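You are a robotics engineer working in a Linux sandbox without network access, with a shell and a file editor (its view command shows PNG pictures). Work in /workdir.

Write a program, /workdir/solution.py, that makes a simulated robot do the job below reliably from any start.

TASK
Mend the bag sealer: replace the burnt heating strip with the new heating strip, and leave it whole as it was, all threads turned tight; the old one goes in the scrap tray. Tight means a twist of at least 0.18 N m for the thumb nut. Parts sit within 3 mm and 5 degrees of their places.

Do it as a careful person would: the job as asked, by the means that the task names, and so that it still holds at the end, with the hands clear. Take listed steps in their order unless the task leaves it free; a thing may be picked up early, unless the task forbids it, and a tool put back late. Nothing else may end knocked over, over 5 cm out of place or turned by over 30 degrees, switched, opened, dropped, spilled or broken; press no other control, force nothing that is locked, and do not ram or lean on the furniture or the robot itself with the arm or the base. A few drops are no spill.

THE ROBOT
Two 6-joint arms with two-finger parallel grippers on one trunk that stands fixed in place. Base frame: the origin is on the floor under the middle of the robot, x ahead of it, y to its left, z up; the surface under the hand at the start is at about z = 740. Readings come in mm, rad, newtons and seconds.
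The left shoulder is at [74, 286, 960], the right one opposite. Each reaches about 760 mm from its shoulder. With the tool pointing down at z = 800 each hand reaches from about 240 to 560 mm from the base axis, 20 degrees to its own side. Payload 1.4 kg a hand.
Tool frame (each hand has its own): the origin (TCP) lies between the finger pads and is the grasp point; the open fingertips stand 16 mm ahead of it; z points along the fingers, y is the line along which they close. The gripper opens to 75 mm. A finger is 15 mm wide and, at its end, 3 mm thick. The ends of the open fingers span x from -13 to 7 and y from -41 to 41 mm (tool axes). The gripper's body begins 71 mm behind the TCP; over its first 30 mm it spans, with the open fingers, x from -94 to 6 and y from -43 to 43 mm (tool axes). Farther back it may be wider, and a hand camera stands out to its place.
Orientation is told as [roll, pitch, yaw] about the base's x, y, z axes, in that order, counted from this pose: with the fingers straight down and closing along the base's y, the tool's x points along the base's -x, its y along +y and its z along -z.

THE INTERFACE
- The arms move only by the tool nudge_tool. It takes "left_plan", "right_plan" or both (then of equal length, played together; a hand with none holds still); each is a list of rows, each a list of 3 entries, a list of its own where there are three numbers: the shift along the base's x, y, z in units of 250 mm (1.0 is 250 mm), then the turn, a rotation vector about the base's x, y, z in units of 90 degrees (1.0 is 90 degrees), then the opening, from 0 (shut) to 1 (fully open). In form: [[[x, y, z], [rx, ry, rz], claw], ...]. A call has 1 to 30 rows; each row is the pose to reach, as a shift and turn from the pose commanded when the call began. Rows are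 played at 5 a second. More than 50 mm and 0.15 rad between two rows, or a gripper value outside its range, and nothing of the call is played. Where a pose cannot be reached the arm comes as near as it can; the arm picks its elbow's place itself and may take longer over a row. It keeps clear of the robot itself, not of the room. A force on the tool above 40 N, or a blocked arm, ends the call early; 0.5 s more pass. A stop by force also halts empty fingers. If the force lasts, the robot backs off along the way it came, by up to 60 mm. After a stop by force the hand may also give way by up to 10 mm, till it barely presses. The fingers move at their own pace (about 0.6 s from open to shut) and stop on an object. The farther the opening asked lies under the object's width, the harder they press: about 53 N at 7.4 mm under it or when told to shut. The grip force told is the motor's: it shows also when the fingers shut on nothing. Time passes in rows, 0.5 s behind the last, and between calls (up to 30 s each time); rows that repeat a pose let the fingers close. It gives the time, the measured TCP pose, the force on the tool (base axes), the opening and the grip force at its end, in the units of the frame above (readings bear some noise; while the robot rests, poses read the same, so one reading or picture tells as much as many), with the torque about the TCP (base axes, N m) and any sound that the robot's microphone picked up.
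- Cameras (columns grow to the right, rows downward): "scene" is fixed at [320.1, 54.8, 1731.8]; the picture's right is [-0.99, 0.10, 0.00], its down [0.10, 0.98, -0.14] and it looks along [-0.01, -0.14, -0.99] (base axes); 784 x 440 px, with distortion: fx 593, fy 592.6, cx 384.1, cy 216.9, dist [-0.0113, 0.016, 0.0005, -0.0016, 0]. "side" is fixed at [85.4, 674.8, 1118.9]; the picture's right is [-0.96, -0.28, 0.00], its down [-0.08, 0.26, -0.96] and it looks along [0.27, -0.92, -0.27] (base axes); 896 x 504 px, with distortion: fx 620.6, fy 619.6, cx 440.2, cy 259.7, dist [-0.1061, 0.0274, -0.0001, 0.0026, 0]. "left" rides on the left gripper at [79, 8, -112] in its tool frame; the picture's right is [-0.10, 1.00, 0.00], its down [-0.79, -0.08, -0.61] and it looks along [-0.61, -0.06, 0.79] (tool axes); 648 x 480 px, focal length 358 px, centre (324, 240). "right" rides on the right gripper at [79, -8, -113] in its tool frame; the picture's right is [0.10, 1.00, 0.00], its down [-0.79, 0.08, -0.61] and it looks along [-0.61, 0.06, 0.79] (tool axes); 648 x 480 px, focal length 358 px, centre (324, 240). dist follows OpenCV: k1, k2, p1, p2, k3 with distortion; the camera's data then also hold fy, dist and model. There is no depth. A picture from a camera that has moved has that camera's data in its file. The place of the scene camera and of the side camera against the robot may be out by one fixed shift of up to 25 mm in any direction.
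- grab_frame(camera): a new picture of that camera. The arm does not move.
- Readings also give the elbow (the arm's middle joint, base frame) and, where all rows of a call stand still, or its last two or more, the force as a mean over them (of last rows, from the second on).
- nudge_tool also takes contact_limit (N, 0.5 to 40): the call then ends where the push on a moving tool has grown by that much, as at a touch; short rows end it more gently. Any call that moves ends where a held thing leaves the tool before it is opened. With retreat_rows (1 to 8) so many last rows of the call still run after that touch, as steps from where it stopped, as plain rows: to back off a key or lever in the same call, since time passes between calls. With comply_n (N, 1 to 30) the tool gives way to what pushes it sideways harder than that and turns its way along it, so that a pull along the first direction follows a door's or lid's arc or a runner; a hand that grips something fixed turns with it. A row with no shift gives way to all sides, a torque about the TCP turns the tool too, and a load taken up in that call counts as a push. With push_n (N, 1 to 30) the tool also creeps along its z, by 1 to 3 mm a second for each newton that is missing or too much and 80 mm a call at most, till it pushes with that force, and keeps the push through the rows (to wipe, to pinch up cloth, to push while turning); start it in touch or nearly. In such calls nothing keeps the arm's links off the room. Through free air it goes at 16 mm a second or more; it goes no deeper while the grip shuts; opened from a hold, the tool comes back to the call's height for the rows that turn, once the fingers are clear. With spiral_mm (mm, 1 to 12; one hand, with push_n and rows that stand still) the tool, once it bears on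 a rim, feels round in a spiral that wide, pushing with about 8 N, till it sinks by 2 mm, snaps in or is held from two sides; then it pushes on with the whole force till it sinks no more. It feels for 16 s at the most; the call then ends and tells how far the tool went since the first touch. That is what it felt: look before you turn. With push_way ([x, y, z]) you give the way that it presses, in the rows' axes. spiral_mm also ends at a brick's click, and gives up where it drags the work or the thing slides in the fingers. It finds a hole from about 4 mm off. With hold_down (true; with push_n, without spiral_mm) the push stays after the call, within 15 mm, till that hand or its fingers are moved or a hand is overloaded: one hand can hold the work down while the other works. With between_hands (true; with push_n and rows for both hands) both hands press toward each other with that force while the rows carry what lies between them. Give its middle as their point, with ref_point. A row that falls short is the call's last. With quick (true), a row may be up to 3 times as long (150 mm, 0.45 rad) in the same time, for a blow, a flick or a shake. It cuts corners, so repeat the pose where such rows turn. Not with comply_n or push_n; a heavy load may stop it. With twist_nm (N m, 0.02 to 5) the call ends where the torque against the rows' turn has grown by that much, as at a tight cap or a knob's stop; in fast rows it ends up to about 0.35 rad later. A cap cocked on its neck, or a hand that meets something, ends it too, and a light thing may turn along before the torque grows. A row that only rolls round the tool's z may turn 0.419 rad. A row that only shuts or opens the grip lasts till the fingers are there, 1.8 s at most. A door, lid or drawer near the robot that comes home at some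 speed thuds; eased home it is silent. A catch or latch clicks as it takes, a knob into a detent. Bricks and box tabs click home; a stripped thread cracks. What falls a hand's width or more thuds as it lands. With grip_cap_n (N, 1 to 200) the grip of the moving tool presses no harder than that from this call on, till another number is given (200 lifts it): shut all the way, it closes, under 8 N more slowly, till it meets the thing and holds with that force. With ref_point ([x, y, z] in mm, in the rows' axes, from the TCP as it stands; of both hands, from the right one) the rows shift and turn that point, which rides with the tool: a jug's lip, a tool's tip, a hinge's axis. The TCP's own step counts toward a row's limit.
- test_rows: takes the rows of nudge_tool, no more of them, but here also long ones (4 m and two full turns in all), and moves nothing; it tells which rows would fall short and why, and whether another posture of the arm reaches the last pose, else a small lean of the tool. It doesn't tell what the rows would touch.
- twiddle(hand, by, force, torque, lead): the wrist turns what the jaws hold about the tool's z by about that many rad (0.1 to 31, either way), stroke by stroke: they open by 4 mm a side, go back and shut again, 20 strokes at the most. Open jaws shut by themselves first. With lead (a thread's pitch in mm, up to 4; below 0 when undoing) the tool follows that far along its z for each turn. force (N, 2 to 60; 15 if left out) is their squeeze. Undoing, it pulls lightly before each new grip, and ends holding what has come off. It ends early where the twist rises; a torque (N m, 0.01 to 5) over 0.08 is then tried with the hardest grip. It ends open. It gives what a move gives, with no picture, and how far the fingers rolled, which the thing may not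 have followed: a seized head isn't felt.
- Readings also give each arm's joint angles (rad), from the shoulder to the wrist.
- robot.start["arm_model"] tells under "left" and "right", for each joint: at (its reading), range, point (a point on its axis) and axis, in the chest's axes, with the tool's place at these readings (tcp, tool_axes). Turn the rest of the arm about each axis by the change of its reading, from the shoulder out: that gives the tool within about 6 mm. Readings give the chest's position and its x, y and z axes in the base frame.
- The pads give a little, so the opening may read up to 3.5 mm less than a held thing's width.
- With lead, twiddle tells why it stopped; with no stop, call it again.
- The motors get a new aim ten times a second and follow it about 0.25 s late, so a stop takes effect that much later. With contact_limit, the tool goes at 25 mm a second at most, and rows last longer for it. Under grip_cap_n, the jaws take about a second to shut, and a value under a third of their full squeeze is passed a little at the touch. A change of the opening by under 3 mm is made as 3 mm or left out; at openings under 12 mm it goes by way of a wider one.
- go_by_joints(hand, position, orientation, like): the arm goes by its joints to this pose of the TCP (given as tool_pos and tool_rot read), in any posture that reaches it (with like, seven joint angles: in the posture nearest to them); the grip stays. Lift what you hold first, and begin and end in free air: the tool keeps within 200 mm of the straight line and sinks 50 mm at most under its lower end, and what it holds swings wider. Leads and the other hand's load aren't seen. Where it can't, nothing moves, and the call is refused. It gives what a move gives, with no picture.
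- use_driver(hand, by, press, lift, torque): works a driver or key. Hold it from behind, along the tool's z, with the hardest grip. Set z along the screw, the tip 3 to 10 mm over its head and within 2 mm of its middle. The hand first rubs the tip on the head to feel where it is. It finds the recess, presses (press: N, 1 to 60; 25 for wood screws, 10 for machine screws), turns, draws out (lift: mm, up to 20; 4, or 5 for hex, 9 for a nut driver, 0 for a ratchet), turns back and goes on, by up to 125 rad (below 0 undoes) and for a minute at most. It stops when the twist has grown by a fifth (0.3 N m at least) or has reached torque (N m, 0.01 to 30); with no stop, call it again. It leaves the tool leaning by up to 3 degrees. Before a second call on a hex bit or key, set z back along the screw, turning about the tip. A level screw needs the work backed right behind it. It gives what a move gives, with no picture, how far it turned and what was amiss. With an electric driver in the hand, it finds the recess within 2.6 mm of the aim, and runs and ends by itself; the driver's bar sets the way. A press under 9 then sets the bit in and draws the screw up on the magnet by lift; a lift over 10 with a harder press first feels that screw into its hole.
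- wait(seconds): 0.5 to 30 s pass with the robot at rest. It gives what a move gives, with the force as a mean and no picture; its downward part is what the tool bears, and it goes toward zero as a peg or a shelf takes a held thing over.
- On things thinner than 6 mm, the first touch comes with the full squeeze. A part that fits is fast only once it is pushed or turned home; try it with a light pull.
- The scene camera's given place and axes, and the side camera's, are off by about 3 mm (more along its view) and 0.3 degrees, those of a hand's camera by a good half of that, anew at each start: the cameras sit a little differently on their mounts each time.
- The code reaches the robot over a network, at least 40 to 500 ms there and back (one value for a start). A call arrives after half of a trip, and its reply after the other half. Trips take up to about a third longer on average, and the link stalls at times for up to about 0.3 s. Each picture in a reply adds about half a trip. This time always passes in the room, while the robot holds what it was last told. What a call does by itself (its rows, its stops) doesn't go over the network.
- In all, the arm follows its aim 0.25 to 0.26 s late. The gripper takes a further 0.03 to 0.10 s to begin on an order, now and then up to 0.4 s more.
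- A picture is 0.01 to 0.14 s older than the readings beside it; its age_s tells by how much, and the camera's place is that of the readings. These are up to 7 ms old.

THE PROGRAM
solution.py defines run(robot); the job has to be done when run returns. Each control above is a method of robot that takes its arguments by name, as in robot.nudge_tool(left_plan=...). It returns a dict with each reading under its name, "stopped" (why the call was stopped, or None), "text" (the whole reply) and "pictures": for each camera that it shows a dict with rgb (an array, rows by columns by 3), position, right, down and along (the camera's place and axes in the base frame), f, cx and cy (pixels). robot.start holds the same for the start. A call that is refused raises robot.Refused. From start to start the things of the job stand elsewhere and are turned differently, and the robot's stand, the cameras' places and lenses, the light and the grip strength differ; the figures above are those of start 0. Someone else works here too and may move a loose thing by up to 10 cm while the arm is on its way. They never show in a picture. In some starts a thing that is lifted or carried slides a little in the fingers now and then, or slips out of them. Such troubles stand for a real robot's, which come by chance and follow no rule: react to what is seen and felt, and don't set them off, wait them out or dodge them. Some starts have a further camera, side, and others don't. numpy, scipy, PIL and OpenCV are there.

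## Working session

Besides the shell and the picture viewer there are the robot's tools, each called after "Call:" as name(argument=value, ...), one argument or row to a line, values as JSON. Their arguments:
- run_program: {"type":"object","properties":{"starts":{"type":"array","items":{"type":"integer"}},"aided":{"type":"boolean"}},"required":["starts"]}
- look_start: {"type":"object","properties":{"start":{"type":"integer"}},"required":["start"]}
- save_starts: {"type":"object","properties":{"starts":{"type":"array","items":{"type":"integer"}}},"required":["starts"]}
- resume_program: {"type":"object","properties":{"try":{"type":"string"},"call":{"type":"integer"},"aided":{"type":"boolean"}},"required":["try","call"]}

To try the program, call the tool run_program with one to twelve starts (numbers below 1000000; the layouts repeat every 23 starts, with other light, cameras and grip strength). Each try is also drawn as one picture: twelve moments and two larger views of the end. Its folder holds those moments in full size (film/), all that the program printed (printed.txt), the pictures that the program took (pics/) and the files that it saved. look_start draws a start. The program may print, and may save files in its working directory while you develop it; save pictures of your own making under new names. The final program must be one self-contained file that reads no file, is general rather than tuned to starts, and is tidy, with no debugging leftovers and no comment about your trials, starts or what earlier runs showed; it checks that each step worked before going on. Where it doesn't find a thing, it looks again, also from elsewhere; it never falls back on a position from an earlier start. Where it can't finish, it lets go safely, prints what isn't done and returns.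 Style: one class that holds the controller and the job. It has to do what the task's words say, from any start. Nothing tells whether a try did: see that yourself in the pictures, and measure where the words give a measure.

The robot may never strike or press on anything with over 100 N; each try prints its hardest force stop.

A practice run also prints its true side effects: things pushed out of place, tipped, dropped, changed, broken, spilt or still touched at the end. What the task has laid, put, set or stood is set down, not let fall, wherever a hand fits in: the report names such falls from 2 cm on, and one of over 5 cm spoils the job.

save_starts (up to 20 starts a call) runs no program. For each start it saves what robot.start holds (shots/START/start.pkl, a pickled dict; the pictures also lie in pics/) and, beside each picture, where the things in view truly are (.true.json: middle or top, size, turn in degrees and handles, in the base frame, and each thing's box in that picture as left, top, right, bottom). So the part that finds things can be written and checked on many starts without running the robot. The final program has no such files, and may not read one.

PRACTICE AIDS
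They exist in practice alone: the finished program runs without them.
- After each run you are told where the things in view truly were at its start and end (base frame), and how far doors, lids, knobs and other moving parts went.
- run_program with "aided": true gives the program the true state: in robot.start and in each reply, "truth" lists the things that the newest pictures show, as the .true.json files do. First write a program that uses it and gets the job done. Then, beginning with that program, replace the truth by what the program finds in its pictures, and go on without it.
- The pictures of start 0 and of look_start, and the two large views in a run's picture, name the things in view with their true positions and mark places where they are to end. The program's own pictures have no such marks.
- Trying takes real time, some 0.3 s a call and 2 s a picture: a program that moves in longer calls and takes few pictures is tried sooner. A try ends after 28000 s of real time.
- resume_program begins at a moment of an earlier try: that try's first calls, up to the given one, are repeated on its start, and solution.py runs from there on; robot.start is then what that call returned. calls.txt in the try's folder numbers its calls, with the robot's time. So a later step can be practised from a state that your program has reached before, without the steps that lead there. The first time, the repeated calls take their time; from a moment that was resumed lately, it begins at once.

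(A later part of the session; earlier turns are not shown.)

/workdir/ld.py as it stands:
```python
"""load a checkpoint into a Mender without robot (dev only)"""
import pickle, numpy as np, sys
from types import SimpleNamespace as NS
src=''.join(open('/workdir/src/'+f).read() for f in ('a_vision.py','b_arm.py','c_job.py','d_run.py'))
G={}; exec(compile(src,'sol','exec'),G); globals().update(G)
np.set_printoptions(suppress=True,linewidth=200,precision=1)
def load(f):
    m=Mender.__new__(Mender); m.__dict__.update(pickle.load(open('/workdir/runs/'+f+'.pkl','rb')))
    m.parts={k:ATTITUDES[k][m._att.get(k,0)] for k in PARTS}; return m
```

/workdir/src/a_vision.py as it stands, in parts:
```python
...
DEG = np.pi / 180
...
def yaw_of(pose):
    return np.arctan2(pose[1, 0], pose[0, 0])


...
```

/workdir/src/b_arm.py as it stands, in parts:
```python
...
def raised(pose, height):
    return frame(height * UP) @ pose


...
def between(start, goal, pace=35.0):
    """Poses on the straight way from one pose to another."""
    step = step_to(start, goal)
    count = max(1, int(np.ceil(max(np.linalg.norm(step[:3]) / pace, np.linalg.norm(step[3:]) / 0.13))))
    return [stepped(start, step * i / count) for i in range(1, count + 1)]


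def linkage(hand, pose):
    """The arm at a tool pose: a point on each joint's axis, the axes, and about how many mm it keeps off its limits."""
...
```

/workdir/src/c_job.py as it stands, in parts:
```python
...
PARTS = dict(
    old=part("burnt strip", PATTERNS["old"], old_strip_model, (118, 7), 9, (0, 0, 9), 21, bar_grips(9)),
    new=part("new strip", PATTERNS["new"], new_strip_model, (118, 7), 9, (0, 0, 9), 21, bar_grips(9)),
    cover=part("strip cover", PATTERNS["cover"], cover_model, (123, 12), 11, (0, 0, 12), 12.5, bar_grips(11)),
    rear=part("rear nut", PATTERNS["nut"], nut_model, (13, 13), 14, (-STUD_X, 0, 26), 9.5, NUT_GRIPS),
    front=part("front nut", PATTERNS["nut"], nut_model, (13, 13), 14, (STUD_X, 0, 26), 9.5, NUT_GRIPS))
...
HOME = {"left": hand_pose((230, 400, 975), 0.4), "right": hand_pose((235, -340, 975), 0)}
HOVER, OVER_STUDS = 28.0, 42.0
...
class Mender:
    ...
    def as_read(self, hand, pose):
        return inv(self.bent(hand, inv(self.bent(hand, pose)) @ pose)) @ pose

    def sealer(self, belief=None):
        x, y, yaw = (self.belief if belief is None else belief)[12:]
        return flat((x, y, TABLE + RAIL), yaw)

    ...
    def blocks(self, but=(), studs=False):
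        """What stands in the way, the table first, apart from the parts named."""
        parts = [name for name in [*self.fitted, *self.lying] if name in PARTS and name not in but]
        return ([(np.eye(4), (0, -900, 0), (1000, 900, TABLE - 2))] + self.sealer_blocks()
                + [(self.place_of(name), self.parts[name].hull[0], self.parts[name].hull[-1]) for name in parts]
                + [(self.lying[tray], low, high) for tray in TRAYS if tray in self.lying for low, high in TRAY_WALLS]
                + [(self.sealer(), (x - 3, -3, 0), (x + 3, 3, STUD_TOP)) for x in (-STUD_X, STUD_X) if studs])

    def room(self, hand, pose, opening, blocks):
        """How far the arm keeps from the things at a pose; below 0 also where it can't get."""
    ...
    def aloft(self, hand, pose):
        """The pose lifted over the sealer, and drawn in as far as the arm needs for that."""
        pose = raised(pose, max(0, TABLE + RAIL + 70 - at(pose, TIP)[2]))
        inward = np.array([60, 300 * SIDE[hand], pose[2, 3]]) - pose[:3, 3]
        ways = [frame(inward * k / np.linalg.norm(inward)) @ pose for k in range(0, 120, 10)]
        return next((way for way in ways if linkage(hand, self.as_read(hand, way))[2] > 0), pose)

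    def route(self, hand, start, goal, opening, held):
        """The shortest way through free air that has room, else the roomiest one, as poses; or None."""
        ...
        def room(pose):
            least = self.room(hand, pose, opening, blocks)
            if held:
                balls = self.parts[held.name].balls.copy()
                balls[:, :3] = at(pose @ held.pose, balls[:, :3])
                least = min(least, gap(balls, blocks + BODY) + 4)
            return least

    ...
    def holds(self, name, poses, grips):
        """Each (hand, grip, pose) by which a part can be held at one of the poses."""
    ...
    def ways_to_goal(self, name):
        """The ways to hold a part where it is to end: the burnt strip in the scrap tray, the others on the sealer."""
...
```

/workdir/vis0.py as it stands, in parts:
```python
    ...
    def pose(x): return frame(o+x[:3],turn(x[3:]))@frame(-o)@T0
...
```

```bash
cd /workdir; sed -n 400,600p runs/062_start144/log.txt | cut -c1-220
```

```text
 585.6 #244   nudge r n3 d[ 0.  0. -0.] r[ 0. -0.  0.]  -> [451.9, -160.8, 840.0] F[1.0, -0.1, 0.0] M[0.01, 0.0, 0.03] w24.8 0N 
 587.1 #245   nudge r n4 d[ 0.7  0.8 28. ] r[ 0.  -0.2 -0. ]  -> [451.6, -160.9, 865.3] F[-0.1, -0.8, -0.5] M[0.01, -0.01, 0.02] w24.8 0N 
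 587.1 #245 > check_seat new
 590.9 #246   nudge r n15 d[-206.6 -176.4  122.5] r[  1.6   0.  -74.6]  -> [248.2, -335.3, 992.6] F[1.0, 0.6, 0.3] M[-0.01, 0.0, 0.01] w24.8 0N 
 594.6 #247   nudge l n15 d[ 248.5 -373.   -88.7] r[ -0.8 -15.3 -57. ]  -> [476.9, 25.4, 908.0] F[-0.9, 2.3, -1.2] M[-0.03, -0.01, -0.03] w74.8 0N 
 594.6 #248   locate 99 sealer_model span 8 share 0.89 vis 0.79 chg [ 3.73  2.22  2.75  0.9  -0.1   0.26] sd [0.17 0.49 0.78 0.22 0.17 0.11]
 594.6 #248   locate 100 new_strip_model span 2 share 0.74 vis 1.0 chg [-1.09 -0.4  -0.9   0.07 -1.3   0.68] sd [0.46 0.25 0.31 0.42 0.29 0.2 ]
 594.6 #248   locate 101 new_strip_model span 2 share 0.59 vis 1.0 chg [-1.01 -0.12 -0.59  0.2   0.64  3.09] sd [0.63 0.31 0.35 0.43 0.29 0.21]
 594.6 #248    seated [-1.19 -0.41 -0.91] [-1.27  2.16  4.01]
 594.6 #248 CHECKPOINT install 248
 594.6 #248 > install cover
 594.6 #248 > fetch cover
 594.6 #248 > approach cover
 599.1 #249   nudge l n15 d[-249.5  374.8   89.3] r[ 0.7 15.4 56.7]  -> [224.9, 399.5, 994.8] F[-0.3, 0.5, 0.1] M[0.0, 0.03, 0.0] w74.8 0N 
 602.8 #250   nudge r n14 d[ -25.1 -129.1 -206. ] r[-2.6  2.3 58.8]  -> [222.2, -466.4, 786.4] F[0.7, -0.1, -0.1] M[0.04, 0.02, 0.02] w43.8 0N 
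 602.8 #251   locate 102 cover_model span 8 share 0.0 vis 0.68 chg [-0.01  1.47 -0.   -0.    0.    0.31] sd [15.    8.02  2.5   0.6   0.6   4.25]
 602.8 #251   locate 103 cover_model span 30 share 0.0 vis 0.68 chg [-0.01  1.47 -0.   -0.    0.    0.31] sd [15.    8.02  2.5   0.6   0.6   4.25]
 602.8 #251 !! SETBACK approach the strip cover isn't where it was
 602.8 #251 > regroup
 602.8 #251 > regroup
 605.2 #252   nudge r n3 d[ 0. -0. -0.] r[-0. -0.  0.]  -> [222.0, -465.9, 786.3] F[-0.3, -0.1, 0.4] M[0.0, 0.0, 0.01] w53.9 0N 
 606.8 #253   nudge r n4 d[-0.2  0.5 27.6] r[ 0.2  0.  -0. ]  -> [220.3, -464.6, 811.9] F[0.5, -1.2, 0.8] M[-0.02, 0.02, 0.0] w53.9 0N 
 606.8 #253 > find_things
 612.1 #254   nudge r n22 d[ 32.6 152.7 170.3] r[  2.6  -1.8 -51.4]  -> [253.3, -311.8, 983.8] F[-0.4, 0.1, -0.2] M[-0.03, 0.0, 0.0] w53.9 0N 
 613.7 #255   nudge r n4 d[ -8.6 -25.7   4.7] r[ 0.5  0.3 -7.4]  -> [244.4, -336.6, 986.9] F[-0.6, -0.1, -0.6] M[0.01, 0.0, -0.02] w53.9 0N 
 613.7 #258   locate 104 sealer_model span 10 share 0.7 vis 0.82 chg [-1.46  0.22  0.1   0.12  0.02 -1.32] sd [0.44 0.55 2.05 0.27 0.29 0.1 ]
 613.7 #258   locate 105 cover_model span 6 share 0.8 vis 0.27 chg [-0.22  1.44 -0.01 -0.   -0.   -1.48] sd [0.4  1.89 0.5  0.1  0.1  1.39]
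 613.7 #258   locate 106 cover_model span 6 share 0.83 vis 0.27 chg [ 0.73 -1.93  0.    0.    0.    0.83] sd [0.44 1.52 0.5  0.1  0.1  1.15]
 613.7 #258   locate 107 cover_model span 6 share 0.62 vis 0.25 chg [-0.88 -0.3   0.01 -0.   -0.   -0.7 ] sd [0.53 2.35 0.5  0.1  0.1  1.65]
 613.7 #258   locate 108 nut_model span 6 share 0.9 vis 1.0 chg [ 0.93  1.17  0.01 -0.   -0.   -0.  ] sd [0.22 0.2  0.5  0.1  0.1  2.  ]
 613.7 #258   locate 109 contour_model span 6 share 0.86 vis 1.0 chg [-1.21 -0.33  0.03  0.    0.    0.41] sd [0.36 0.12 0.49 0.1  0.1  0.08]
 613.7 #258   locate 110 contour_model span 6 share 0.4 vis 1.0 chg [-0.29  1.47  0.01  0.    0.   -1.53] sd [0.53 0.14 0.5  0.1  0.1  0.13]
 613.7 #258   locate 111 contour_model span 6 share 0.44 vis 1.0 chg [ 1.23 -1.77 -0.01 -0.   -0.    0.83] sd [0.77 0.25 0.5  0.1  0.1  0.13]
 613.7 #258   locate 112 nut_model span 6 share 0.89 vis 1.0 chg [ 0.18  0.18 -0.01 -0.   -0.    0.  ] sd [0.24 0.25 0.5  0.1  0.1  2.  ]
 613.7 #258    shift [12.24 13.98  6.22  0.    0.   -1.71] mount [-1.11 -0.08  0.38] [ 4.43  0.8  -2.79] {'spares': '[ 276. -124.  744.] [ 0.  0. 94.]', 'scrap': '[440. 136. 744.] [0. 0. 0.]', 'cover': '[ 308.9 -475.8  7
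 613.7 #258 CHECKPOINT regroup 258
 613.7 #258 CHECKPOINT regroup 258
 613.7 #258 > install cover
 613.7 #258 > fetch cover
 613.7 #258 > park cover
 613.7 #258 > way_to_park cover
 613.7 #258    spot right [ 225. -425.  751.] [  0.    0.  -90.1] cpu 1.85
 613.7 #258 > approach cover
 613.7 #258 !! SETBACK approach no free way for the right hand
 613.7 #258 > regroup
 613.7 #258 > regroup
 613.7 #258 > find_things
 613.7 #261   locate 113 sealer_model span 10 share 0.7 vis 0.82 chg [-0.55  0.36 -0.11  0.11  0.03 -1.07] sd [0.44 0.55 2.04 0.27 0.29 0.1 ]
 613.7 #261   locate 114 cover_model span 6 share 0.77 vis 0.27 chg [-0.25  1.6  -0.   -0.   -0.   -1.64] sd [0.46 1.81 0.5  0.1  0.1  1.36]
 613.7 #261   locate 115 cover_model span 6 share 0.83 vis 0.27 chg [ 0.61 -2.07  0.01  0.    0.    0.88] sd [0.44 1.43 0.5  0.1  0.1  1.1 ]
 613.7 #261   locate 116 cover_model span 6 share 0.63 vis 0.24 chg [-1.01 -0.22  0.01 -0.   -0.   -0.61] sd [0.54 2.34 0.5  0.1  0.1  1.64]
 613.7 #261   locate 117 nut_model span 6 share 0.89 vis 1.0 chg [ 0.91  1.19  0.01 -0.   -0.   -0.  ] sd [0.22 0.2  0.5  0.1  0.1  2.  ]
 613.7 #261   locate 118 contour_model span 6 share 0.8 vis 1.0 chg [-1.23 -0.35  0.03  0.    0.    0.37] sd [0.37 0.12 0.49 0.1  0.1  0.08]
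 613.7 #261   locate 119 contour_model span 6 share 0.4 vis 1.0 chg [-1.13  1.46  0.01 -0.    0.   -1.52] sd [0.58 0.14 0.5  0.1  0.1  0.13]
 613.7 #261   locate 120 contour_model span 6 share 0.44 vis 1.0 chg [ 4.34 -1.23 -0.01 -0.    0.    0.8 ] sd [0.75 0.25 0.5  0.1  0.1  0.13]
 613.7 #261   locate 121 nut_model span 6 share 0.9 vis 1.0 chg [ 0.17  0.14 -0.01 -0.   -0.    0.  ] sd [0.24 0.24 0.5  0.1  0.1  2.  ]
 613.7 #261    shift [12.21 13.99  6.33  0.    0.   -1.71] mount [-1.11 -0.08  0.38] [ 4.43  0.8  -2.79] {'spares': '[ 276. -124.  744.] [ 0.  0. 94.]', 'scrap': '[436. 136. 744.] [0. 0. 0.]', 'cover': '[ 308.9 -475.9  7
 628.3 #263   nudge l n4 d[ 37.7  19.4 -44.6] r[  9.7 -17.5   7.2]  -> [264.8, 420.3, 951.5] F[0.3, -0.7, 0.2] M[0.0, -0.02, 0.0] w74.8 0N 
 630.8 #265   nudge l n7 d[  19.1 -166.2   -1.1] r[ -0.3   0.2 -42. ]  -> [282.0, 254.3, 949.0] F[0.4, -0.5, 0.2] M[-0.01, 0.02, -0.01] w74.8 0N 
 633.1 #267   nudge l n6 d[   6.5 -166.3    0.3] r[ -0.   -0.1 -31.6]  -> [291.5, 89.0, 950.1] F[1.3, -0.8, 0.9] M[0.02, 0.0, 0.02] w74.8 0N 
 635.8 #269   nudge l n8 d[132.5 168.   -1.4] r[ 0.1  0.3 35.9]  -> [422.6, 256.8, 949.1] F[-0.9, 0.1, -0.6] M[-0.04, -0.03, 0.04] w74.8 0N 
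 638.0 #271   nudge l n6 d[   4.9 -166.5   -0.9] r[ -0.1   0.1 -22.5]  -> [427.1, 90.7, 948.2] F[-1.3, 0.2, -0.4] M[0.0, 0.02, 0.04] w74.8 0N 
 640.3 #273   nudge l n6 d[ -26.2 -157.3   -1.1] r[  0.2   0.2 -18. ]  -> [400.8, -67.0, 947.0] F[-0.3, 1.8, -1.2] M[0.01, 0.03, 0.0] w74.8 0N 
 644.6 #275   nudge l n16 d[-173.4  467.2   50.3] r[ 3.9 20.8 70.4]  -> [229.3, 399.3, 996.7] F[-0.3, -1.0, -0.5] M[0.04, -0.01, 0.0] w74.8 0N 
 646.4 #276   nudge r n5 d[ 48.1  92.3 -41.1] r[  2.9 -19.9  12.4]  -> [293.5, -245.7, 948.6] F[0.4, 0.3, 0.9] M[0.01, 0.03, 0.03] w74.8 0N 
 648.7 #278   nudge r n6 d[ -5.2 172.5  -1.3] r[-0.4 -0.5 31.2]  -> [287.4, -73.6, 943.3] F[0.3, 0.5, -0.2] M[-0.01, 0.02, 0.02] w74.8 0N 
 651.0 #280   nudge r n6 d[141.8   2.3   5.1] r[  0.2   0.3 -12.7]  -> [428.1, -69.8, 951.4] F[-1.1, -1.0, 0.3] M[0.0, -0.01, 0.0] w74.8 0N 
 653.3 #282   nudge r n6 d[-31.9 159.3  -2.1] r[-0.   0.3 17.2]  -> [397.6, 89.6, 951.0] F[-2.5, -2.4, -0.4] M[0.04, -0.01, 0.0] w74.8 0N 
 653.3 #283 CHECKPOINT regroup 283
 653.3 #283 CHECKPOINT regroup 283
 653.3 #283 > install cover
 653.3 #283 > fetch cover
 653.3 #283 > park cover
 653.3 #283 > way_to_park cover
 653.3 #283    spot right [ 240. -470.  751.] [  0.    0.  -90.1] cpu 2.1
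 653.3 #283 > approach cover
 657.4 #284   nudge r n3 d[ 0.  0. -0.] r[ 0. -0. -0.]  -> [397.5, 90.5, 947.8] F[0.8, 0.6, -0.2] M[-0.01, 0.02, 0.03] w43.8 0N 
 657.4 #284 !! SETBACK approach no free way for the right hand
 657.4 #284 > regroup
 657.4 #284 > regroup
 657.4 #284 > find_things
 662.0 #285   nudge r n14 d[-152.9 -427.1   37.5] r[ -9.2  18.7 -47.6]  -> [245.7, -339.5, 986.2] F[0.4, 0.6, 0.5] M[-0.01, -0.01, -0.01] w43.8 0N 
 662.0 #288   locate 122 sealer_model span 10 share 0.7 vis 0.82 chg [-0.61  0.45  0.21  0.12  0.03 -1.07] sd [0.44 0.55 2.03 0.27 0.29 0.1 ]
 662.0 #288   locate 123 cover_model span 6 share 0.88 vis 0.3 chg [-1.3  -1.1   0.01  0.   -0.   -0.06] sd [0.43 0.94 0.5  0.1  0.1  0.78]
 662.0 #288   locate 124 cover_model span 6 share 0.75 vis 0.28 chg [ 2.18  0.6  -0.01 -0.   -0.   -1.51] sd [0.45 1.94 0.5  0.1  0.1  1.46]
 662.0 #288   locate 125 cover_model span 6 share 0.65 vis 0.31 chg [ 1.27 -1.34  0.    0.    0.    1.57] sd [0.5  2.03 0.5  0.1  0.1  1.59]
 662.0 #288   locate 126 nut_model span 6 share 0.9 vis 1.0 chg [ 0.93  1.13  0.01 -0.    0.   -0.  ] sd [0.22 0.2  0.5  0.1  0.1  2.  ]
 662.0 #288   locate 127 contour_model span 6 share 0.83 vis 1.0 chg [-1.27 -0.35  0.02  0.   -0.    0.41] sd [0.35 0.12 0.49 0.1  0.1  0.09]
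 662.0 #288   locate 128 contour_model span 6 share 0.4 vis 1.0 chg [-0.16  1.39  0.01  0.    0.   -1.48] sd [0.5  0.15 0.5  0.1  0.1  0.14]
 662.0 #288   locate 129 contour_model span 6 share 0.46 vis 1.0 chg [ 4.14 -1.22 -0.01 -0.    0.    0.81] sd [0.62 0.25 0.5  0.1  0.1  0.13]
 662.0 #288   locate 130 nut_model span 6 share 0.9 vis 1.0 chg [ 0.19  0.18 -0.01 -0.   -0.    0.  ] sd [0.24 0.25 0.5  0.1  0.1  2.  ]
 662.0 #288    shift [12.27 13.97  6.12  0.    0.   -1.71] mount [-1.11 -0.08  0.38] [ 4.43  0.8  -2.79] {'spares': '[ 276. -124.  744.] [ 0.  0. 94.]', 'scrap': '[436. 136. 744.] [0. 0. 0.]', 'cover': '[ 310.  -476.7  7
 668.9 #290   nudge l n4 d[ 33.3  19.6 -46.5] r[  9.9 -17.9   7.1]  -> [261.8, 417.6, 949.5] F[0.5, 0.4, 0.6] M[-0.01, 0.03, 0.03] w74.8 0N 
 671.4 #292   nudge l n7 d[  21.9 -163.8    0.7] r[ -0.   -0.1 -42. ]  -> [282.6, 256.6, 951.3] F[-0.5, 0.5, 0.5] M[0.0, 0.05, -0.03] w74.8 0N 
 673.6 #294   nudge l n6 d[   5.9 -168.6   -2. ] r[  0.    0.1 -31.7]  -> [287.3, 88.9, 949.4] F[-1.0, 2.0, 0.1] M[0.0, 0.03, -0.02] w74.8 0N 
 676.3 #296   nudge l n8 d[136.7 168.1  -0.7] r[-0.1 -0.1 35.8]  -> [424.4, 253.6, 948.4] F[-0.8, -0.3, -0.8] M[0.01, -0.04, 0.01] w74.8 0N 
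 678.6 #298   nudge l n6 d[   3.1 -163.3   -0.2] r[  0.2   0.5 -22.5]  -> [427.7, 91.7, 949.1] F[-0.6, 0.5, 0.7] M[-0.01, 0.0, 0.0] w74.8 0N 
 680.9 #300   nudge l n6 d[ -26.8 -158.3   -2. ] r[  0.2   0.  -18. ]  -> [402.7, -66.9, 951.0] F[1.7, -2.3, 1.8] M[0.0, 0.0, 0.04] w74.8 0N 
 685.2 #302   nudge l n16 d[-175.3  467.1   46.3] r[ 3.8 20.8 70.7]  -> [225.3, 400.5, 992.7] F[0.3, -1.5, -1.1] M[0.04, -0.05, 0.03] w74.8 0N 
 686.9 #303   nudge r n5 d[ 46.9  94.9 -39.8] r[  2.7 -20.1  12.3]  -> [292.2, -243.6, 945.6] F[1.3, 0.0, -0.3] M[0.01, 0.01, 0.01] w74.8 0N 
 689.2 #305   nudge r n6 d[ -3.9 170.4   1.7] r[ 0.3 -0.6 31.6]  -> [288.0, -73.0, 948.0] F[-0.7, -0.6, -0.9] M[-0.01, -0.06, 0.01] w74.8 0N 
 691.3 #307   nudge r n5 d[141.2   1.7   0.4] r[ -0.2   0.5 -13. ]  -> [428.6, -69.6, 949.7] F[0.4, -0.5, 0.3] M[0.01, 0.01, 0.01] w74.8 0N 
 693.6 #309   nudge r n6 d[-32.4 159.1  -0.4] r[-0.2  0.2 16.9]  -> [398.2, 87.1, 950.3] F[-0.1, -0.9, -0.2] M[-0.01, 0.0, 0.0] w74.8 0N 
 693.6 #310 CHECKPOINT regroup 310
 693.6 #310 CHECKPOINT regroup 310
 693.6 #310 > install cover
 693.6 #310 > fetch cover
 693.6 #310 > park cover
 693.6 #310 > way_to_park cover
 693.6 #310    spot right [ 240. -485.  751.] [  0.    0.  -90.1] cpu 3.88
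 693.6 #310 > approach cover
 699.4 #311   nudge r n3 d[ 0.  0. -0.] r[ 0. -0. -0.]  -> [398.2, 87.2, 950.4] F[-0.2, 0.0, -0.6] M[0.0, -0.01, -0.01] w43.8 0N 
 699.4 #311 !! SETBACK approach no free way for the right hand
 699.4 #311 > regroup
 699.4 #311 > regroup
 699.4 #311 > find_things
 704.0 #312   nudge r n14 d[-153.5 -424.6   38.2] r[ -8.8  18.6 -47.4]  -> [244.8, -340.8, 986.7] F[1.0, -0.3, -0.1] M[0.0, -0.01, -0.01] w43.8 0N 
 704.0 #315   locate 131 sealer_model span 10 share 0.71 vis 0.82 chg [-0.58  0.41  0.08  0.12  0.02 -1.07] sd [0.44 0.56 2.07 0.27 0.29 0.1 ]
 704.0 #315   locate 132 cover_model span 6 share 0.87 vis 0.29 chg [-1.44 -0.87  0.    0.   -0.   -0.22] sd [0.44 1.06 0.5  0.1  0.1  0.88]
 704.0 #315   locate 133 cover_model span 6 share 0.78 vis 0.29 chg [ 2.23  0.85 -0.01 -0.   -0.   -1.46] sd [0.44 1.91 0.5  0.1  0.1  1.49]
 704.0 #315   locate 134 cover_model span 6 share 0.67 vis 0.32 chg [ 0.62 -0.61  0.    0.    0.    1.67] sd [0.49 2.15 0.5  0.1  0.1  1.56]
 704.0 #315   locate 135 nut_model span 6 share 0.9 vis 1.0 chg [ 0.97  1.1   0.01 -0.   -0.   -0.  ] sd [0.22 0.2  0.5  0.1  0.1  2.  ]
 704.0 #315   locate 136 contour_model span 6 share 0.85 vis 1.0 chg [-1.3  -0.31  0.01  0.   -0.    0.37] sd [0.36 0.12 0.49 0.1  0.1  0.08]
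 704.0 #315   locate 137 contour_model span 6 share 0.43 vis 1.0 chg [-0.08  1.38  0.01  0.    0.   -1.52] sd [0.45 0.15 0.5  0.1  0.1  0.14]
 704.0 #315   locate 138 contour_model span 6 share 0.43 vis 1.0 chg [ 1.22 -1.72 -0.01 -0.   -0.    0.81] sd [0.86 0.25 0.5  0.1  0.1  0.13]
 704.0 #315   locate 139 nut_model span 6 share 0.9 vis 1.0 chg [ 0.2   0.19 -0.01 -0.   -0.    0.  ] sd [0.24 0.25 0.5  0.1  0.1  2.  ]
 704.0 #315    shift [12.3  13.97  6.04  0.    0.   -1.71] mount [-1.11 -0.08  0.38] [ 4.43  0.8  -2.79] {'spares': '[ 276. -124.  744.] [ 0.  0. 94.]', 'scrap': '[440. 136. 744.] [0. 0. 0.]', 'cover': '[ 309.7 -476.7  7
 710.5 #317   nudge l n4 d[ 37.3  18.4 -42.5] r[  9.7 -17.5   6.5]  -> [264.8, 420.0, 949.9] F[-0.6, 0.3, -0.4] M[-0.04, 0.0, -0.01] w74.8 0N 
 713.0 #319   nudge l n7 d[  19.2 -165.9    0.3] r[ -0.1  -0.1 -41.7]  -> [281.5, 251.2, 949.1] F[0.3, 0.8, -0.1] M[0.04, 0.02, 0.0] w74.8 0N 
 715.3 #321   nudge l n6 d[   7.  -163.2    0.2] r[  0.1  -0.4 -31.7]  -> [289.2, 89.5, 949.4] F[0.0, 0.5, 0.0] M[0.02, 0.0, 0.0] w74.8 0N 
 718.0 #323   nudge l n8 d[134.8 167.5  -0.7] r[-0.4  0.5 35.9]  -> [423.4, 256.7, 948.3] F[-1.4, 0.0, -0.1] M[0.0, 0.01, -0.01] w74.8 0N 
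 720.2 #325   nudge l n6 d[   4.1 -166.4   -0.1] r[  0.1  -0.  -22.6]  -> [428.1, 89.5, 949.3] F[-1.6, 0.9, -0.3] M[0.0, 0.01, 0.04] w74.8 0N 
 722.7 #327   nudge l n6 d[ -27.2 -156.1   -2.2] r[  0.1   0.2 -17.6]  -> [402.7, -65.6, 949.0] F[1.8, -2.5, 0.9] M[0.05, 0.07, 0.02] w74.8 0N 
 727.0 #329   nudge l n16 d[-175.3  465.8   48.3] r[ 4.  20.9 70.5]  -> [227.1, 398.6, 994.5] F[-1.5, 0.4, 0.3] M[-0.01, 0.0, 0.0] w74.8 0N 
 728.7 #330   nudge r n5 d[ 47.8  96.2 -40.3] r[  2.9 -20.2  12.2]  -> [291.8, -241.8, 945.1] F[-0.3, 0.4, 1.2] M[0.0, -0.01, 0.01] w74.8 0N 
 730.9 #332   nudge r n6 d[ -3.5 168.6   2.2] r[-0.3 -0.2 31.4]  -> [286.0, -72.4, 946.0] F[-0.4, 0.2, 0.9] M[0.01, -0.02, 0.02] w74.8 0N 
 733.1 #334   nudge r n6 d[143.2   1.1   2.4] r[  0.2   0.4 -12.8]  -> [429.3, -71.5, 950.2] F[-0.5, 0.9, -1.0] M[0.01, -0.03, 0.04] w74.8 0N 
 735.5 #336   nudge r n6 d[-33.1 161.   -0.9] r[-0.1 -0.1 17.1]  -> [396.5, 90.9, 952.0] F[-0.5, -1.1, -0.3] M[-0.01, 0.02, 0.01] w74.8 0N 
 735.5 #337 CHECKPOINT regroup 337
 735.5 #337 CHECKPOINT regroup 337
 735.5 #337 > install cover
 735.5 #337 > fetch cover
 735.5 #337 > park cover
 735.5 #337 > way_to_park cover
 735.5 #337    spot right [ 240. -470.  751.] [  0.    0.  -90.1] cpu 0.62
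 735.5 #337 > approach cover
 738.3 #338   nudge r n3 d[ 0.  0. -0.] r[ 0. -0. -0.]  -> [396.3, 90.3, 950.8] F[-0.1, 1.4, -0.2] M[-0.01, -0.02, 0.03] w43.8 0N 
 744.3 #339   nudge r n22 d[-144.5 -349.2  -32.2] r[-2.  -0.8  9.9]  -> [256.1, -260.6, 917.8] F[1.1, 0.0, -0.4] M[0.01, -0.03, -0.03] w43.8 0N 
 747.9 #340   nudge r n14 d[  10.9 -276.5 -131.5] r[-1.4  0.9 -8. ]  -> [264.1, -537.7, 787.9] F[0.0, 0.2, -1.1] M[-0.02, 0.04, -0.03] w43.8 0N 
 747.9 #341   locate 140 cover_model span 8 share 0.94 vis 1.0 chg [-4.7  -4.96 -0.02  0.32  1.55  0.17] sd [0.45 0.07 0.52 0.47 0.11 0.05]
 749.4 #342   nudge r n2 d[ 3.6 -6.3 -4.2] r[0.  0.3 0.3]  -> [267.4, -542.4, 782.2] F[-1.2, 0.8, 0.8] M[0.0, 0.02, 0.02] w43.8 0N 
 749.4 #343   locate 141 cover_model span 8 share 0.94 vis 1.0 chg [ 0.4   0.32  1.82  0.3   1.44 -0.1 ] sd [0.51 0.09 0.55 0.46 0.12 0.05]
 751.0 #344   nudge r n2 d[ 0.2 -0.3 -9.9] r[-0.4 -0.2 -0.2]  -> [268.7, -544.3, 774.0] F[0.5, 0.1, 0.3] M[0.0, 0.0, 0.06] w43.8 0N 
 752.9 #345   nudge r n6 d[ -0.4   0.4 -16.3] r[0.3 0.2 0. ] {'contact_limit': 15} -> [268.0, -543.2, 758.7] F[-2.4, 0.4, 2.2] M[0.01, 0.06, 0.05] w43.8 0N 
 754.6 #346   nudge r n3 d[ 0. -0. -0.] r[-0. -0. -0.]  -> [268.2, -543.2, 758.8] F[0.5, 0.0, 2.9] M[0.08, 0.01, -0.03] w23.2 54N 
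 754.6 #346 > lift
 757.2 #347   nudge r n9 d[ 0.4  0.4 29.4] r[0.  0.1 0.1]  -> [265.6, -539.7, 780.7] F[0.4, 0.1, -0.6] M[-0.02, 0.01, -0.03] w23.2 54N 
 757.2 #347 CHECKPOINT lift 347
 757.2 #347 > put
 762.5 #348   nudge r n22 d[-17.1 146.5  62.4] r[   3.6   -3.6 -139.9]  -> [251.1, -394.4, 846.9] F[-0.1, -1.0, 0.9] M[0.08, 0.05, 0.0] w23.2 54N 
 763.8 #349   nudge r n3 d[ -1.8   0.1 -58.8] r[-0.8 -0.2 -0.4]  -> [249.8, -393.7, 787.1] F[0.1, 0.3, -1.0] M[0.07, -0.02, 0.02] w23.2 54N 
 763.8 #350   locate 142 cover_model span 6 share 0.89 vis 0.52 chg [ 0.42  0.05 -0.01 -0.33  1.24 -0.12] sd [1.39 0.27 1.09 0.66 0.23 0.12]
 763.8 #350   locate 143 cover_model span 30 share 0.92 vis 0.52 chg [-0.1   0.01  0.39 -0.37  1.33 -0.13] sd [2.82 0.48 2.22 0.7  0.46 0.15]
 763.8 #350    held [-68.7  -0.   35.4] [ 179.5  -21.1 -179.9]
 765.6 #351   nudge r n3 d[ -0.6   0.3 -12.9] r[-1.  -0.4  0.3]  -> [248.6, -393.4, 774.9] F[0.3, 0.6, 0.5] M[0.09, 0.02, 0.01] w23.2 54N 
 767.4 #352   nudge r n5 d[  0.3  -0.  -15. ] r[-0.4 -0.2  0.1] {'contact_limit': 15} -> [250.1, -395.8, 761.0] F[0.1, -0.1, 0.3] M[-0.14, 0.0, 0.04] w23.2 54N 
 768.5 #353   nudge r n2 d[ 1.  -2.4  1.4] r[-1.2 -0.2 -0.1]  -> [248.3, -395.0, 760.8] F[0.1, 0.4, -1.3] M[0.04, -0.01, 0.0] w23.2 54N 
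 770.0 #354   nudge r n3 d[ 0. -0. -0.] r[-0. -0.  0.]  -> [248.3, -395.3, 760.8] F[0.4, -0.1, 0.6] M[0.01, 0.01, 0.0] w32.2 0N 
 771.5 #355   nudge r n4 d[-1.8  0.5 27.4] r[-0.3  0.4  0.1]  -> [247.7, -395.9, 788.7] F[-0.5, -0.6, 0.0] M[-0.01, -0.01, 0.02] w32.2 0N 
 771.5 #355 CHECKPOINT put 355
 771.5 #355 > approach cover
 774.8 #356   nudge r n11 d[-0.4 -8.1 -5. ] r[32.3  1.3  0.9]  -> [247.9, -403.9, 784.4] F[0.5, 0.6, 0.1] M[0.01, -0.02, -0.01] w44.2 0N 
 774.8 #357   locate 144 cover_model span 8 share 0.9 vis 0.61 chg [ 1.31 -4.22 -1.5  -0.08  0.12  0.34] sd [0.2  0.08 0.76 0.59 0.51 0.08]
 776.5 #358   nudge r n3 d[ -4.3  -1.4 -13.9] r[ 0.6 -0.   0.7]  -> [243.7, -406.0, 770.5] F[0.2, 0.6, 0.0] M[-0.02, -0.01, 0.01] w44.2 0N 
 778.5 #359   nudge r n6 d[ -0.1   0.4 -16. ] r[-0.1 -0.  -0.2] {'contact_limit': 15} -> [243.4, -406.8, 755.1] F[0.1, -0.2, 2.5] M[-0.03, 0.02, -0.02] w44.2 0N 
 780.0 #360   nudge r n3 d[ 0. -0. -0.] r[-0. -0. -0.]  -> [243.0, -406.2, 755.1] F[-0.5, -0.8, 0.4] M[0.01, -0.02, -0.01] w23.4 54N 
 780.0 #360 > lift
 782.5 #361   nudge r n9 d[-0.6 -0.9 28.5] r[-0.1 -0.5  0.1]  -> [241.6, -405.2, 781.9] F[0.1, 0.0, 0.1] M[0.06, 0.02, 0.01] w23.4 54N 
 782.5 #361 CHECKPOINT lift 361
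 782.5 #361 !! SETBACK install no free way for the right hand
 782.5 #361 > regroup
 782.5 #361 > regroup
 786.0 #362   nudge r n8 d[-0.5  0.4 27.4] r[-0. -0. -0.]  -> [240.9, -404.3, 808.5] F[-0.4, 0.4, -1.2] M[0.04, -0.05, 0.0] w23.4 54N 
 786.0 #362 !! SETBACK regroup no free way for the right hand
 786.0 #362 > regroup
 786.0 #362 > regroup
 789.2 #363   nudge r n8 d[-0.2  0.3 27.3] r[-0. -0. -0.]  -> [240.1, -404.6, 836.2] F[0.4, 0.9, -0.1] M[0.04, 0.03, -0.02] w23.4 54N 
 789.2 #363 !! SETBACK regroup no free way for the right hand
 789.2 #363 > regroup
 789.2 #363 > regroup
 792.5 #364   nudge r n8 d[-0.3 -0.1 27.8] r[-0. -0. -0.]  -> [240.1, -404.3, 863.0] F[0.3, 0.2, -2.0] M[0.04, -0.02, -0.01] w23.4 54N 
 792.5 #364 !! SETBACK regroup no free way for the right hand
 795.7 #365   nudge r n8 d[ 0.   0.1 27.5] r[-0. -0. -0.]  -> [239.2, -404.7, 889.9] F[-0.9, 0.1, -1.4] M[0.03, -0.03, -0.03] w23.4 53N 
 795.7 #365 > set_aside
 795.7 #365 > way_to_park cover
 795.7 #365    spot right [ 225. -470.  751.] [  0.    0.  -90.1] cpu 1.32
 795.7 #365 > put
 798.9 #366   nudge r n5 d[  -7.4   -0.6 -106. ] r[-0.3 -0.2 -0.5]  -> [234.0, -406.7, 786.0] F[0.4, 0.3, -1.1] M[0.02, 0.06, -0.03] w23.4 54N 
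 798.9 #367   locate 145 cover_model span 6 share 0.85 vis 0.21 chg [-0.36  0.07 -0.46 -0.4   0.37 -0.15] sd [0.35 0.2  0.91 1.17 1.02 0.18]
 798.9 #367   locate 146 cover_model span 30 share 0.85 vis 0.22 chg [-0.49  0.13 -0.91 -0.42  1.39 -0.04] sd [0.65 0.28 1.22 1.47 2.8  0.42]
 798.9 #367    held [-67.4   0.   -3.5] [ 179.2    9.5 -179.8]
```

```bash
cd /workdir; cat src/z_dev.py
```

```text
# ================= DEV ONLY =================
import pickle as _pk, time as _tm, functools as _ft, os as _os, traceback as _tb
_log = open('log.txt', 'w'); _n = [0]; _M = [None]
np.set_printoptions(suppress=True, linewidth=200)
def L(*a):
    m = _M[0]
    print('%6.1f #%d' % (m.state['time'] if m else 0, _n[0]), *[np.round(x, 2) if isinstance(x, (np.ndarray, float, np.floating)) else x for x in a], file=_log, flush=True)
def pp(T): return '%s %s' % (T[:3, 3].round(1), (Rotation.from_matrix(T[:3, :3]).as_euler('xyz') / DEG).round(1))
def tw(T): return (twist(T) / (1, 1, 1, DEG, DEG, DEG)).round(2)
class _Rb:
    def __init__(s, r): s._r = r; s.start = r.start; s.Refused = r.Refused; s.truth = s.truth0 = None
    def __getattr__(s, k):
        f = getattr(s._r, k)
        def g(**kw):
            _n[0] += 1; o = f(**kw)
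            if o.get('truth'): s.truth = o['truth']
            if o.get('truth') and kw.get('camera') == 'scene': s.truth0 = o['truth']
            if 'time' in o and k != 'grab_frame':
                h = 'left' if 'left_plan' in kw or kw.get('hand') == 'left' else 'right'
                ex = [l[:200] for l in o['text'].split('\n') if not l.startswith(('left_', 'right_', 'chest', 'time', 'left joints', 'right joints'))]
                rows = kw.get(h + '_plan', [[[0] * 3, [0] * 3, 0]])
                print('%6.1f #%d   %s %s n%d d%s r%s %s -> %s F%s M%s w%.1f %.0fN %s' % (o['time'], _n[0], k[:5], h[0], len(rows), (np.array(rows[-1][0]) * 250).round(1), (np.array(rows[-1][1]) * 90).round(1),
                      {a: b for a, b in kw.items() if 'plan' not in a} or '', o[h + '_tool_pos'], o[h + '_force'], o[h + '_moment'], o[h + '_grip_width'], o[h + '_finger_force'], ex or ''), file=_log, flush=True)
            return o
        return g
_locate = locate; _k = [0]
def locate(view, model, guess, spread, about=(0, 0, 0), span=0, swing=0):
    f = _locate(view, model, guess, spread, about, span, swing); _k[0] += 1
    e = lay_out(view, model, f.pose); o, sh = find_edges(view, e, 2); f.pixels = e.pixels; f.shown = e.free & ~covered(view.blind, e.pixels[None])[0]; f.good = (sh > 4) & (abs(o) < 0.9)
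    f.change = twist(frame(np.negative(about)) @ inv(guess) @ f.pose @ frame(about))
    L('  locate', _k[0], model.__qualname__.split('.')[0], 'span', span, 'share', f.share, 'vis', f.visible, 'chg', f.change / (1, 1, 1, DEG, DEG, DEG), 'sd', np.sqrt(np.diag(f.doubt)) / (1, 1, 1, DEG, DEG, DEG))
    im = np.clip(view.rgb[..., ::-1] * 1.1, 0, 255).astype('u1'); im[view.blind > 0, 2] = np.maximum(im[view.blind > 0, 2], 70)
    for p, g, s in zip(f.pixels, f.good, f.shown):
        if s: cv2.circle(im, (int(p[0] * 16), int(p[1] * 16)), 8, (0, 255, 0) if g else (0, 0, 255), -1, cv2.LINE_AA, 4)
    cv2.imwrite('fit%03d.jpg' % _k[0], im)
    return f
def _wrap(name):
    f = getattr(Mender, name)
    @_ft.wraps(f)
    def g(self, *a, **kw):
        if not name.startswith('see'): L('>', name, *[x for x in a if isinstance(x, str)])
        t = _tm.process_time()
        try: r = f(self, *a, **kw)
        except Setback as e:
            if not hasattr(e, 'seen'): L('!! SETBACK', name, e); e.seen = 1
            raise
        if name == 'see_sealer' and 0: L('   belief', self.belief[:12] / DEG, self.belief[12:] / (1, 1, DEG), 'resid', tw(inv(self.sealer()) @ r))
        if name == 'examine': L('   EXAMINED', a[0], self.parts[a[0]].half, self.parts[a[0]].depth, 'upright' * (self.parts[a[0]] is PARTS[a[0]]), pp(self.lying[a[0]]))
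        if name == 'way_to_roll': L('   roll', r and (r.take.hand, pp(r.take.pose @ r.take.grip), pp(r.pose)), 'cpu', _tm.process_time() - t)
        if name == 'way_to_pass': L('   pass', r and (r.take.hand, pp(r.take.pose @ r.take.grip), pp(r.pose), [pp(x) for x in r.tools.values()]), 'cpu', _tm.process_time() - t)
        if name == 'see_held': L('   held', pp(self.held.pose))
        if name == 'plan_turning': L('   plan', r.hand, 'lean', np.arccos(-r.grip[2, 2]) / DEG, r.low / DEG, r.high / DEG)
        if name == 'way_to_park': L('   spot', r[0].hand, pp(r[1]), 'cpu', _tm.process_time() - t)
        if name == 'find_things': L('   shift', tw(self.correction), 'mount', self.mount['left'], self.mount['right'], {k: pp(v) for k, v in self.lying.items()})
        if name == 'find_things' and self.stray: L('   STRAY', self.stray, self.parts[self.stray].half, pp(self.lying[self.stray]), 'truth', [(t.get('name'), t.get('centre'), t.get('yaw'), t.get('tilt')) for t in (self.robot.truth0 or []) if any(w in t.get('name', '') for w in ('strip', 'nut'))])
        if name in _CK:
            self._t = self.state['time']; self._att = {k: [a is v for a in ATTITUDES[k]].index(True) for k, v in self.parts.items()}; _pk.dump({k: v for k, v in vars(self).items() if k not in ('robot', 'state', 'parts')}, open('ck%d.pkl' % _n[0], 'wb')); L('CHECKPOINT', name, _n[0])
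        return r
    setattr(Mender, name, g)
_CK = ('survey', 'unscrew', 'put', 'install', 'screw_on', 'lift', 'start_nut', 'regroup', 'recover')
for _x in _CK + ('see_sealer', 'see_held', 'plan_turning', 'way_to_park', 'approach', 'park', 'fetch', 'regroup', 'takes_twist', 'onto_stud', 'check_seat', 'find_things', 'set_aside', 'examine', 'way_to_roll', 'way_to_pass', 'pass_over'):
    if hasattr(Mender, _x): _wrap(_x)
import sys as _sys
_held_off = Mender.held_off
def _held_off2(self, goal):
    r = _held_off(self, goal); fr = _sys._getframe(1)
    src = _SRC[fr.f_lineno - 1] if _SRC else ''
    tag = 'above' if 'aside @ goal' in src else 'peck' if 'catch - 1' in src else 'down' if 'off = ' in src else 'astray' if 'astray' in src else fr.f_code.co_name
    L('   ' + tag, fr.f_locals.get('attempt', ''), r[0], r[1] / DEG); return r
Mender.held_off = _held_off2
try: _SRC = open(_held_off.__code__.co_filename).read().split('\n')
except Exception: _SRC = None
_is_seated = Mender.is_seated
def _is_seated2(self, seat, pose):
    holes = box((-STUD_X, STUD_X), (0,), (0,)); L('   seated', *(at(inv(seat) @ pose, holes) - holes)); return _is_seated(self, seat, pose)
Mender.is_seated = _is_seated2
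_DROP = dict(p=0.0, left=None, seen=None, n=0, most=3, rng=None, rows=(3, 36), only=None)
_play = Mender.play
def _play2(self, hand, poses, openings=None, touching=False, **options):
    D = _DROP
    if D['p'] and self.held and self.held.hand == hand and not touching:
        if D['rng'] is None: D['rng'] = np.random.default_rng(int(abs(np.sum(self.robot.start['left_tool_pos']) * 10 + np.sum(self.robot.start['right_force']) * 1000)) + D.get('seed', 0))
        if D['seen'] is not self.held:
            D['seen'] = self.held
            ok = D['n'] < D['most'] and not D.get('just') and D['rng'].random() < D['p'] and (not D['only'] or self.held.name in D['only'])
            D['left'] = int(D['rng'].integers(*D['rows'])) if ok else None; D['just'] = False
        if D['left'] is not None:
            if D['left'] < len(poses) - 1:
                k = D['left']; D['left'] = None; D['n'] += 1; D['just'] = True
                w = self.state[hand + '_grip_width']; poses = poses[:k + 2]
                L('DROP', self.held.name, 'row', k, pp(poses[k] @ self.held.pose))
                _play(self, hand, poses, [0] * k + [w + 7] * (len(poses) - k), touching, **options)
                self.go(hand, raised(self.aim(hand), 0), touching=True)
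                self.last[self.held.name] = self.tool(hand) @ self.held.pose; self.stray, self.held = self.held.name, None; self.lying.pop(self.stray, None)
                raise Setback('DROPPED the ' + self.stray)
            D['left'] = max(0, D['left'] - len(poses))
    return _play(self, hand, poses, openings, touching, **options)
Mender.play = _play2
_RESUME = None; _TODO = None
def run(robot):
    r = _Rb(robot)
    if _RESUME:
        import glob
        def dist(f):
            d = _pk.load(open(f, 'rb'))
            return sum(np.linalg.norm(d['sent'][h][:3, 3] - robot.start[h + '_tool_pos']) for h in SIDE) + (abs(d['_t'] - robot.start['time']) * 10 if '_t' in d else 0)
        f = min([f for pat in _RESUME for f in glob.glob('/workdir/runs/' + pat + '.pkl')], key=dist); print('resume', f[14:], round(dist(f), 1))
        m = Mender.__new__(Mender); m.__dict__.update(_pk.load(open(f, 'rb'))); m.robot, m.state = r, robot.start; [m.__dict__.setdefault(k, v) for k, v in dict(last={}, buried=False, searched=[], correction=frame(m.__dict__.get('shift', (0, 0, 0))), anchor=m.sealer()).items()]; m.parts = {k: ATTITUDES[k][m.__dict__.get('_att', {}).get(k, 0)] for k in PARTS}; _n[0] = int(f.split('ck')[-1][:-4])
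    else: m = Mender(r)
    _M[0] = m
    try: (_TODO or Mender.run)(m)
    except Exception as e:
        _tb.print_exc(file=_log); _log.flush(); print('EXC', repr(e)[:300])
    print('cpu %.0f' % _tm.process_time())
def _after_slip(m, name=None, most=9):
    m.sent = {h: m.reading(h) for h in SIDE}
    name = name or m.stray or (m.held and m.held.name) or next(n for n in NUTS if n in m.fitted)
    if m.held: m.last[name] = m.tool(m.held.hand) @ m.held.pose
    m.held = None; m.stray = name; m.lying.pop(name, None); m.fitted.pop(name, None); m.tries = 1; trouble = True
    for _ in range(most):
        try:
            if trouble: m.regroup()
            if not m.stray: break
            m.recover(); trouble, m.tries = None, 0
            if not m.stray: break
        except Setback as e:
            trouble = e; m.tries += 1; print('Setback', e)
            if m.tries > 2: break
    print('stray' if m.stray else 'recovered', name)

def _topple(m, name, att):
    """turn an upright loose part over on purpose"""
    m.sent = {h: m.reading(h) for h in SIDE}
    orig = PARTS[name]; PARTS[name] = ATTITUDES[name][att]; m.parts[name] = orig; m.stray = name
    way = m.way_to_pass(name)
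    m.grasp(name, way.take.hand, m.approach(name, way.take)); m.lift(); m.pass_over(way); m.set_aside()
    PARTS[name] = orig; m.last[name] = m.lying[name]; m.go_home()

def _topple_nut(m, name, att):
    m.sent = {h: m.reading(h) for h in SIDE}; m.stray = name
    for k in range(att):
        if k: facing = -m.examine(name)
        else: facing = None; m.parts[name] = ATTITUDES[name][2]
        way = m.way_to_roll(name, facing)
        m.grasp(name, way.take.hand, m.approach(name, way.take)); m.lift(); m.put(way.pose); m.lying[name] = way.spot
    m.last[name] = m.lying[name]; m.go_home()
def _series(m, cases):
    for name, att in cases:
        L('=== CASE', name, att)
        try: (_topple_nut if name in NUTS else _topple)(m, name, att)
        except Setback as e: print('toppling failed', e)
        L('=== TOPPLED'); t = m.state['time']; _after_slip(m, name, 6); print(name, att, 'took', round(m.state['time'] - t))
        if m.stray: break
```

```bash
cd /workdir; cat > t37.py <<'EOF'
from ld import *
m=load('062_start144/ck258')
print('sealer',m.sealer()[:3,3],yaw_of(m.sealer())/DEG,{k:(v[:3,3].round(),round(yaw_of(v)/DEG)) for k,v in m.lying.items()})
m.tries=1
ends=m.ways_to_goal('cover'); print([(e.hand,[g is e.grip for g in PARTS['cover'].grips].index(True),round(yaw_of(e.pose)/DEG)) for e in ends])
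for t in m.holds('cover',[m.lying['cover']],PARTS['cover'].grips):
    goal=raised(t.pose@t.grip,HOVER)
    r=m.route(t.hand,HOME[t.hand],goal,44,None)
    print(t.hand,[g is t.grip for g in PARTS['cover'].grips].index(True),goal[:3,3],round(yaw_of(goal)/DEG),'ease',linkage(t.hand,m.as_read(t.hand,goal))[2],'route',r and len(r), 'room',m.room(t.hand,goal,44,m.blocks([],True)))
    if not r:
        for p in between(HOME[t.hand],goal,30): print('    ',p[:3,3],round(linkage(t.hand,m.as_read(t.hand,p))[2]),round(m.room(t.hand,p,44,m.blocks([],True))))
        print('    aloft',m.aloft(t.hand,goal)[:3,3],linkage(t.hand,m.as_read(t.hand,m.aloft(t.hand,goal)))[2],m.room(t.hand,m.aloft(t.hand,goal),44,m.blocks([],True)))
EOF
python t37.py
```

```text
sealer [ 465.5 -100.5  817. ] 74.92791091719634 {'spares': (array([ 276., -124.,  744.]), 94), 'scrap': (array([440., 136., 744.]), 0), 'cover': (array([ 309., -476.,  751.]), 49), 'front': (array([425., 248., 754.]), 0), 'old': (array([429., 115., 758.]), -2), 'rear': (array([378., -55., 754.]), -180)}
[('right', 0, 75), ('right', 2, 75)]
right 1 [ 260.3 -531.3  786.1] -131 ease 67.93809874201959 route None room 2.8848269677171743
     [ 239.3 -359.1  970.5] 44 30
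     [ 241.7 -378.3  950. ] 62 16
     [ 244.  -397.4  929.5] 81 7
     [ 246.3 -416.5  909. ] 99 1
     [ 248.7 -435.7  888.6] 116 -14
     [ 251.  -454.8  868.1] 133 -16
     [ 253.3 -473.9  847.6] 139 -18
     [ 255.7 -493.   827.1] 123 -3
     [ 258.  -512.2  806.6] 95 -6
     [ 260.3 -531.3  786.1] 68 3
    aloft [ 260.3 -531.3  903.1] 67.93850798784442 -1.3152655997863505
right 4 [ 256.7 -535.4  784.9] -131 ease 18.56737544518041 route 22 room 20.48421279743052
right 6 [ 260.1 -527.4  787. ] -131 ease 89.81377881435164 route None room 15.353283408435736
     [ 239.3 -358.7  970.6] 44 31
     [ 241.6 -377.5  950.2] 63 18
     [ 243.9 -396.2  929.8] 84 8
     [ 246.2 -414.9  909.4] 105 4
     [ 248.5 -433.7  889. ] 127 -7
     [ 250.9 -452.4  868.6] 125 -13
     [ 253.2 -471.2  848.2] 118 -14
     [ 255.5 -489.9  827.8] 113 -12
     [ 257.8 -508.6  807.4] 109 4
     [ 260.1 -527.4  787. ] 90 15
    aloft [ 260.1 -527.4  902.8] 89.81446730078902 -14.08510571637889
right 8 [ 259.1 -526.5  787.3] -131 ease 89.2468818305388 route 36 room 18.183893940172094
```

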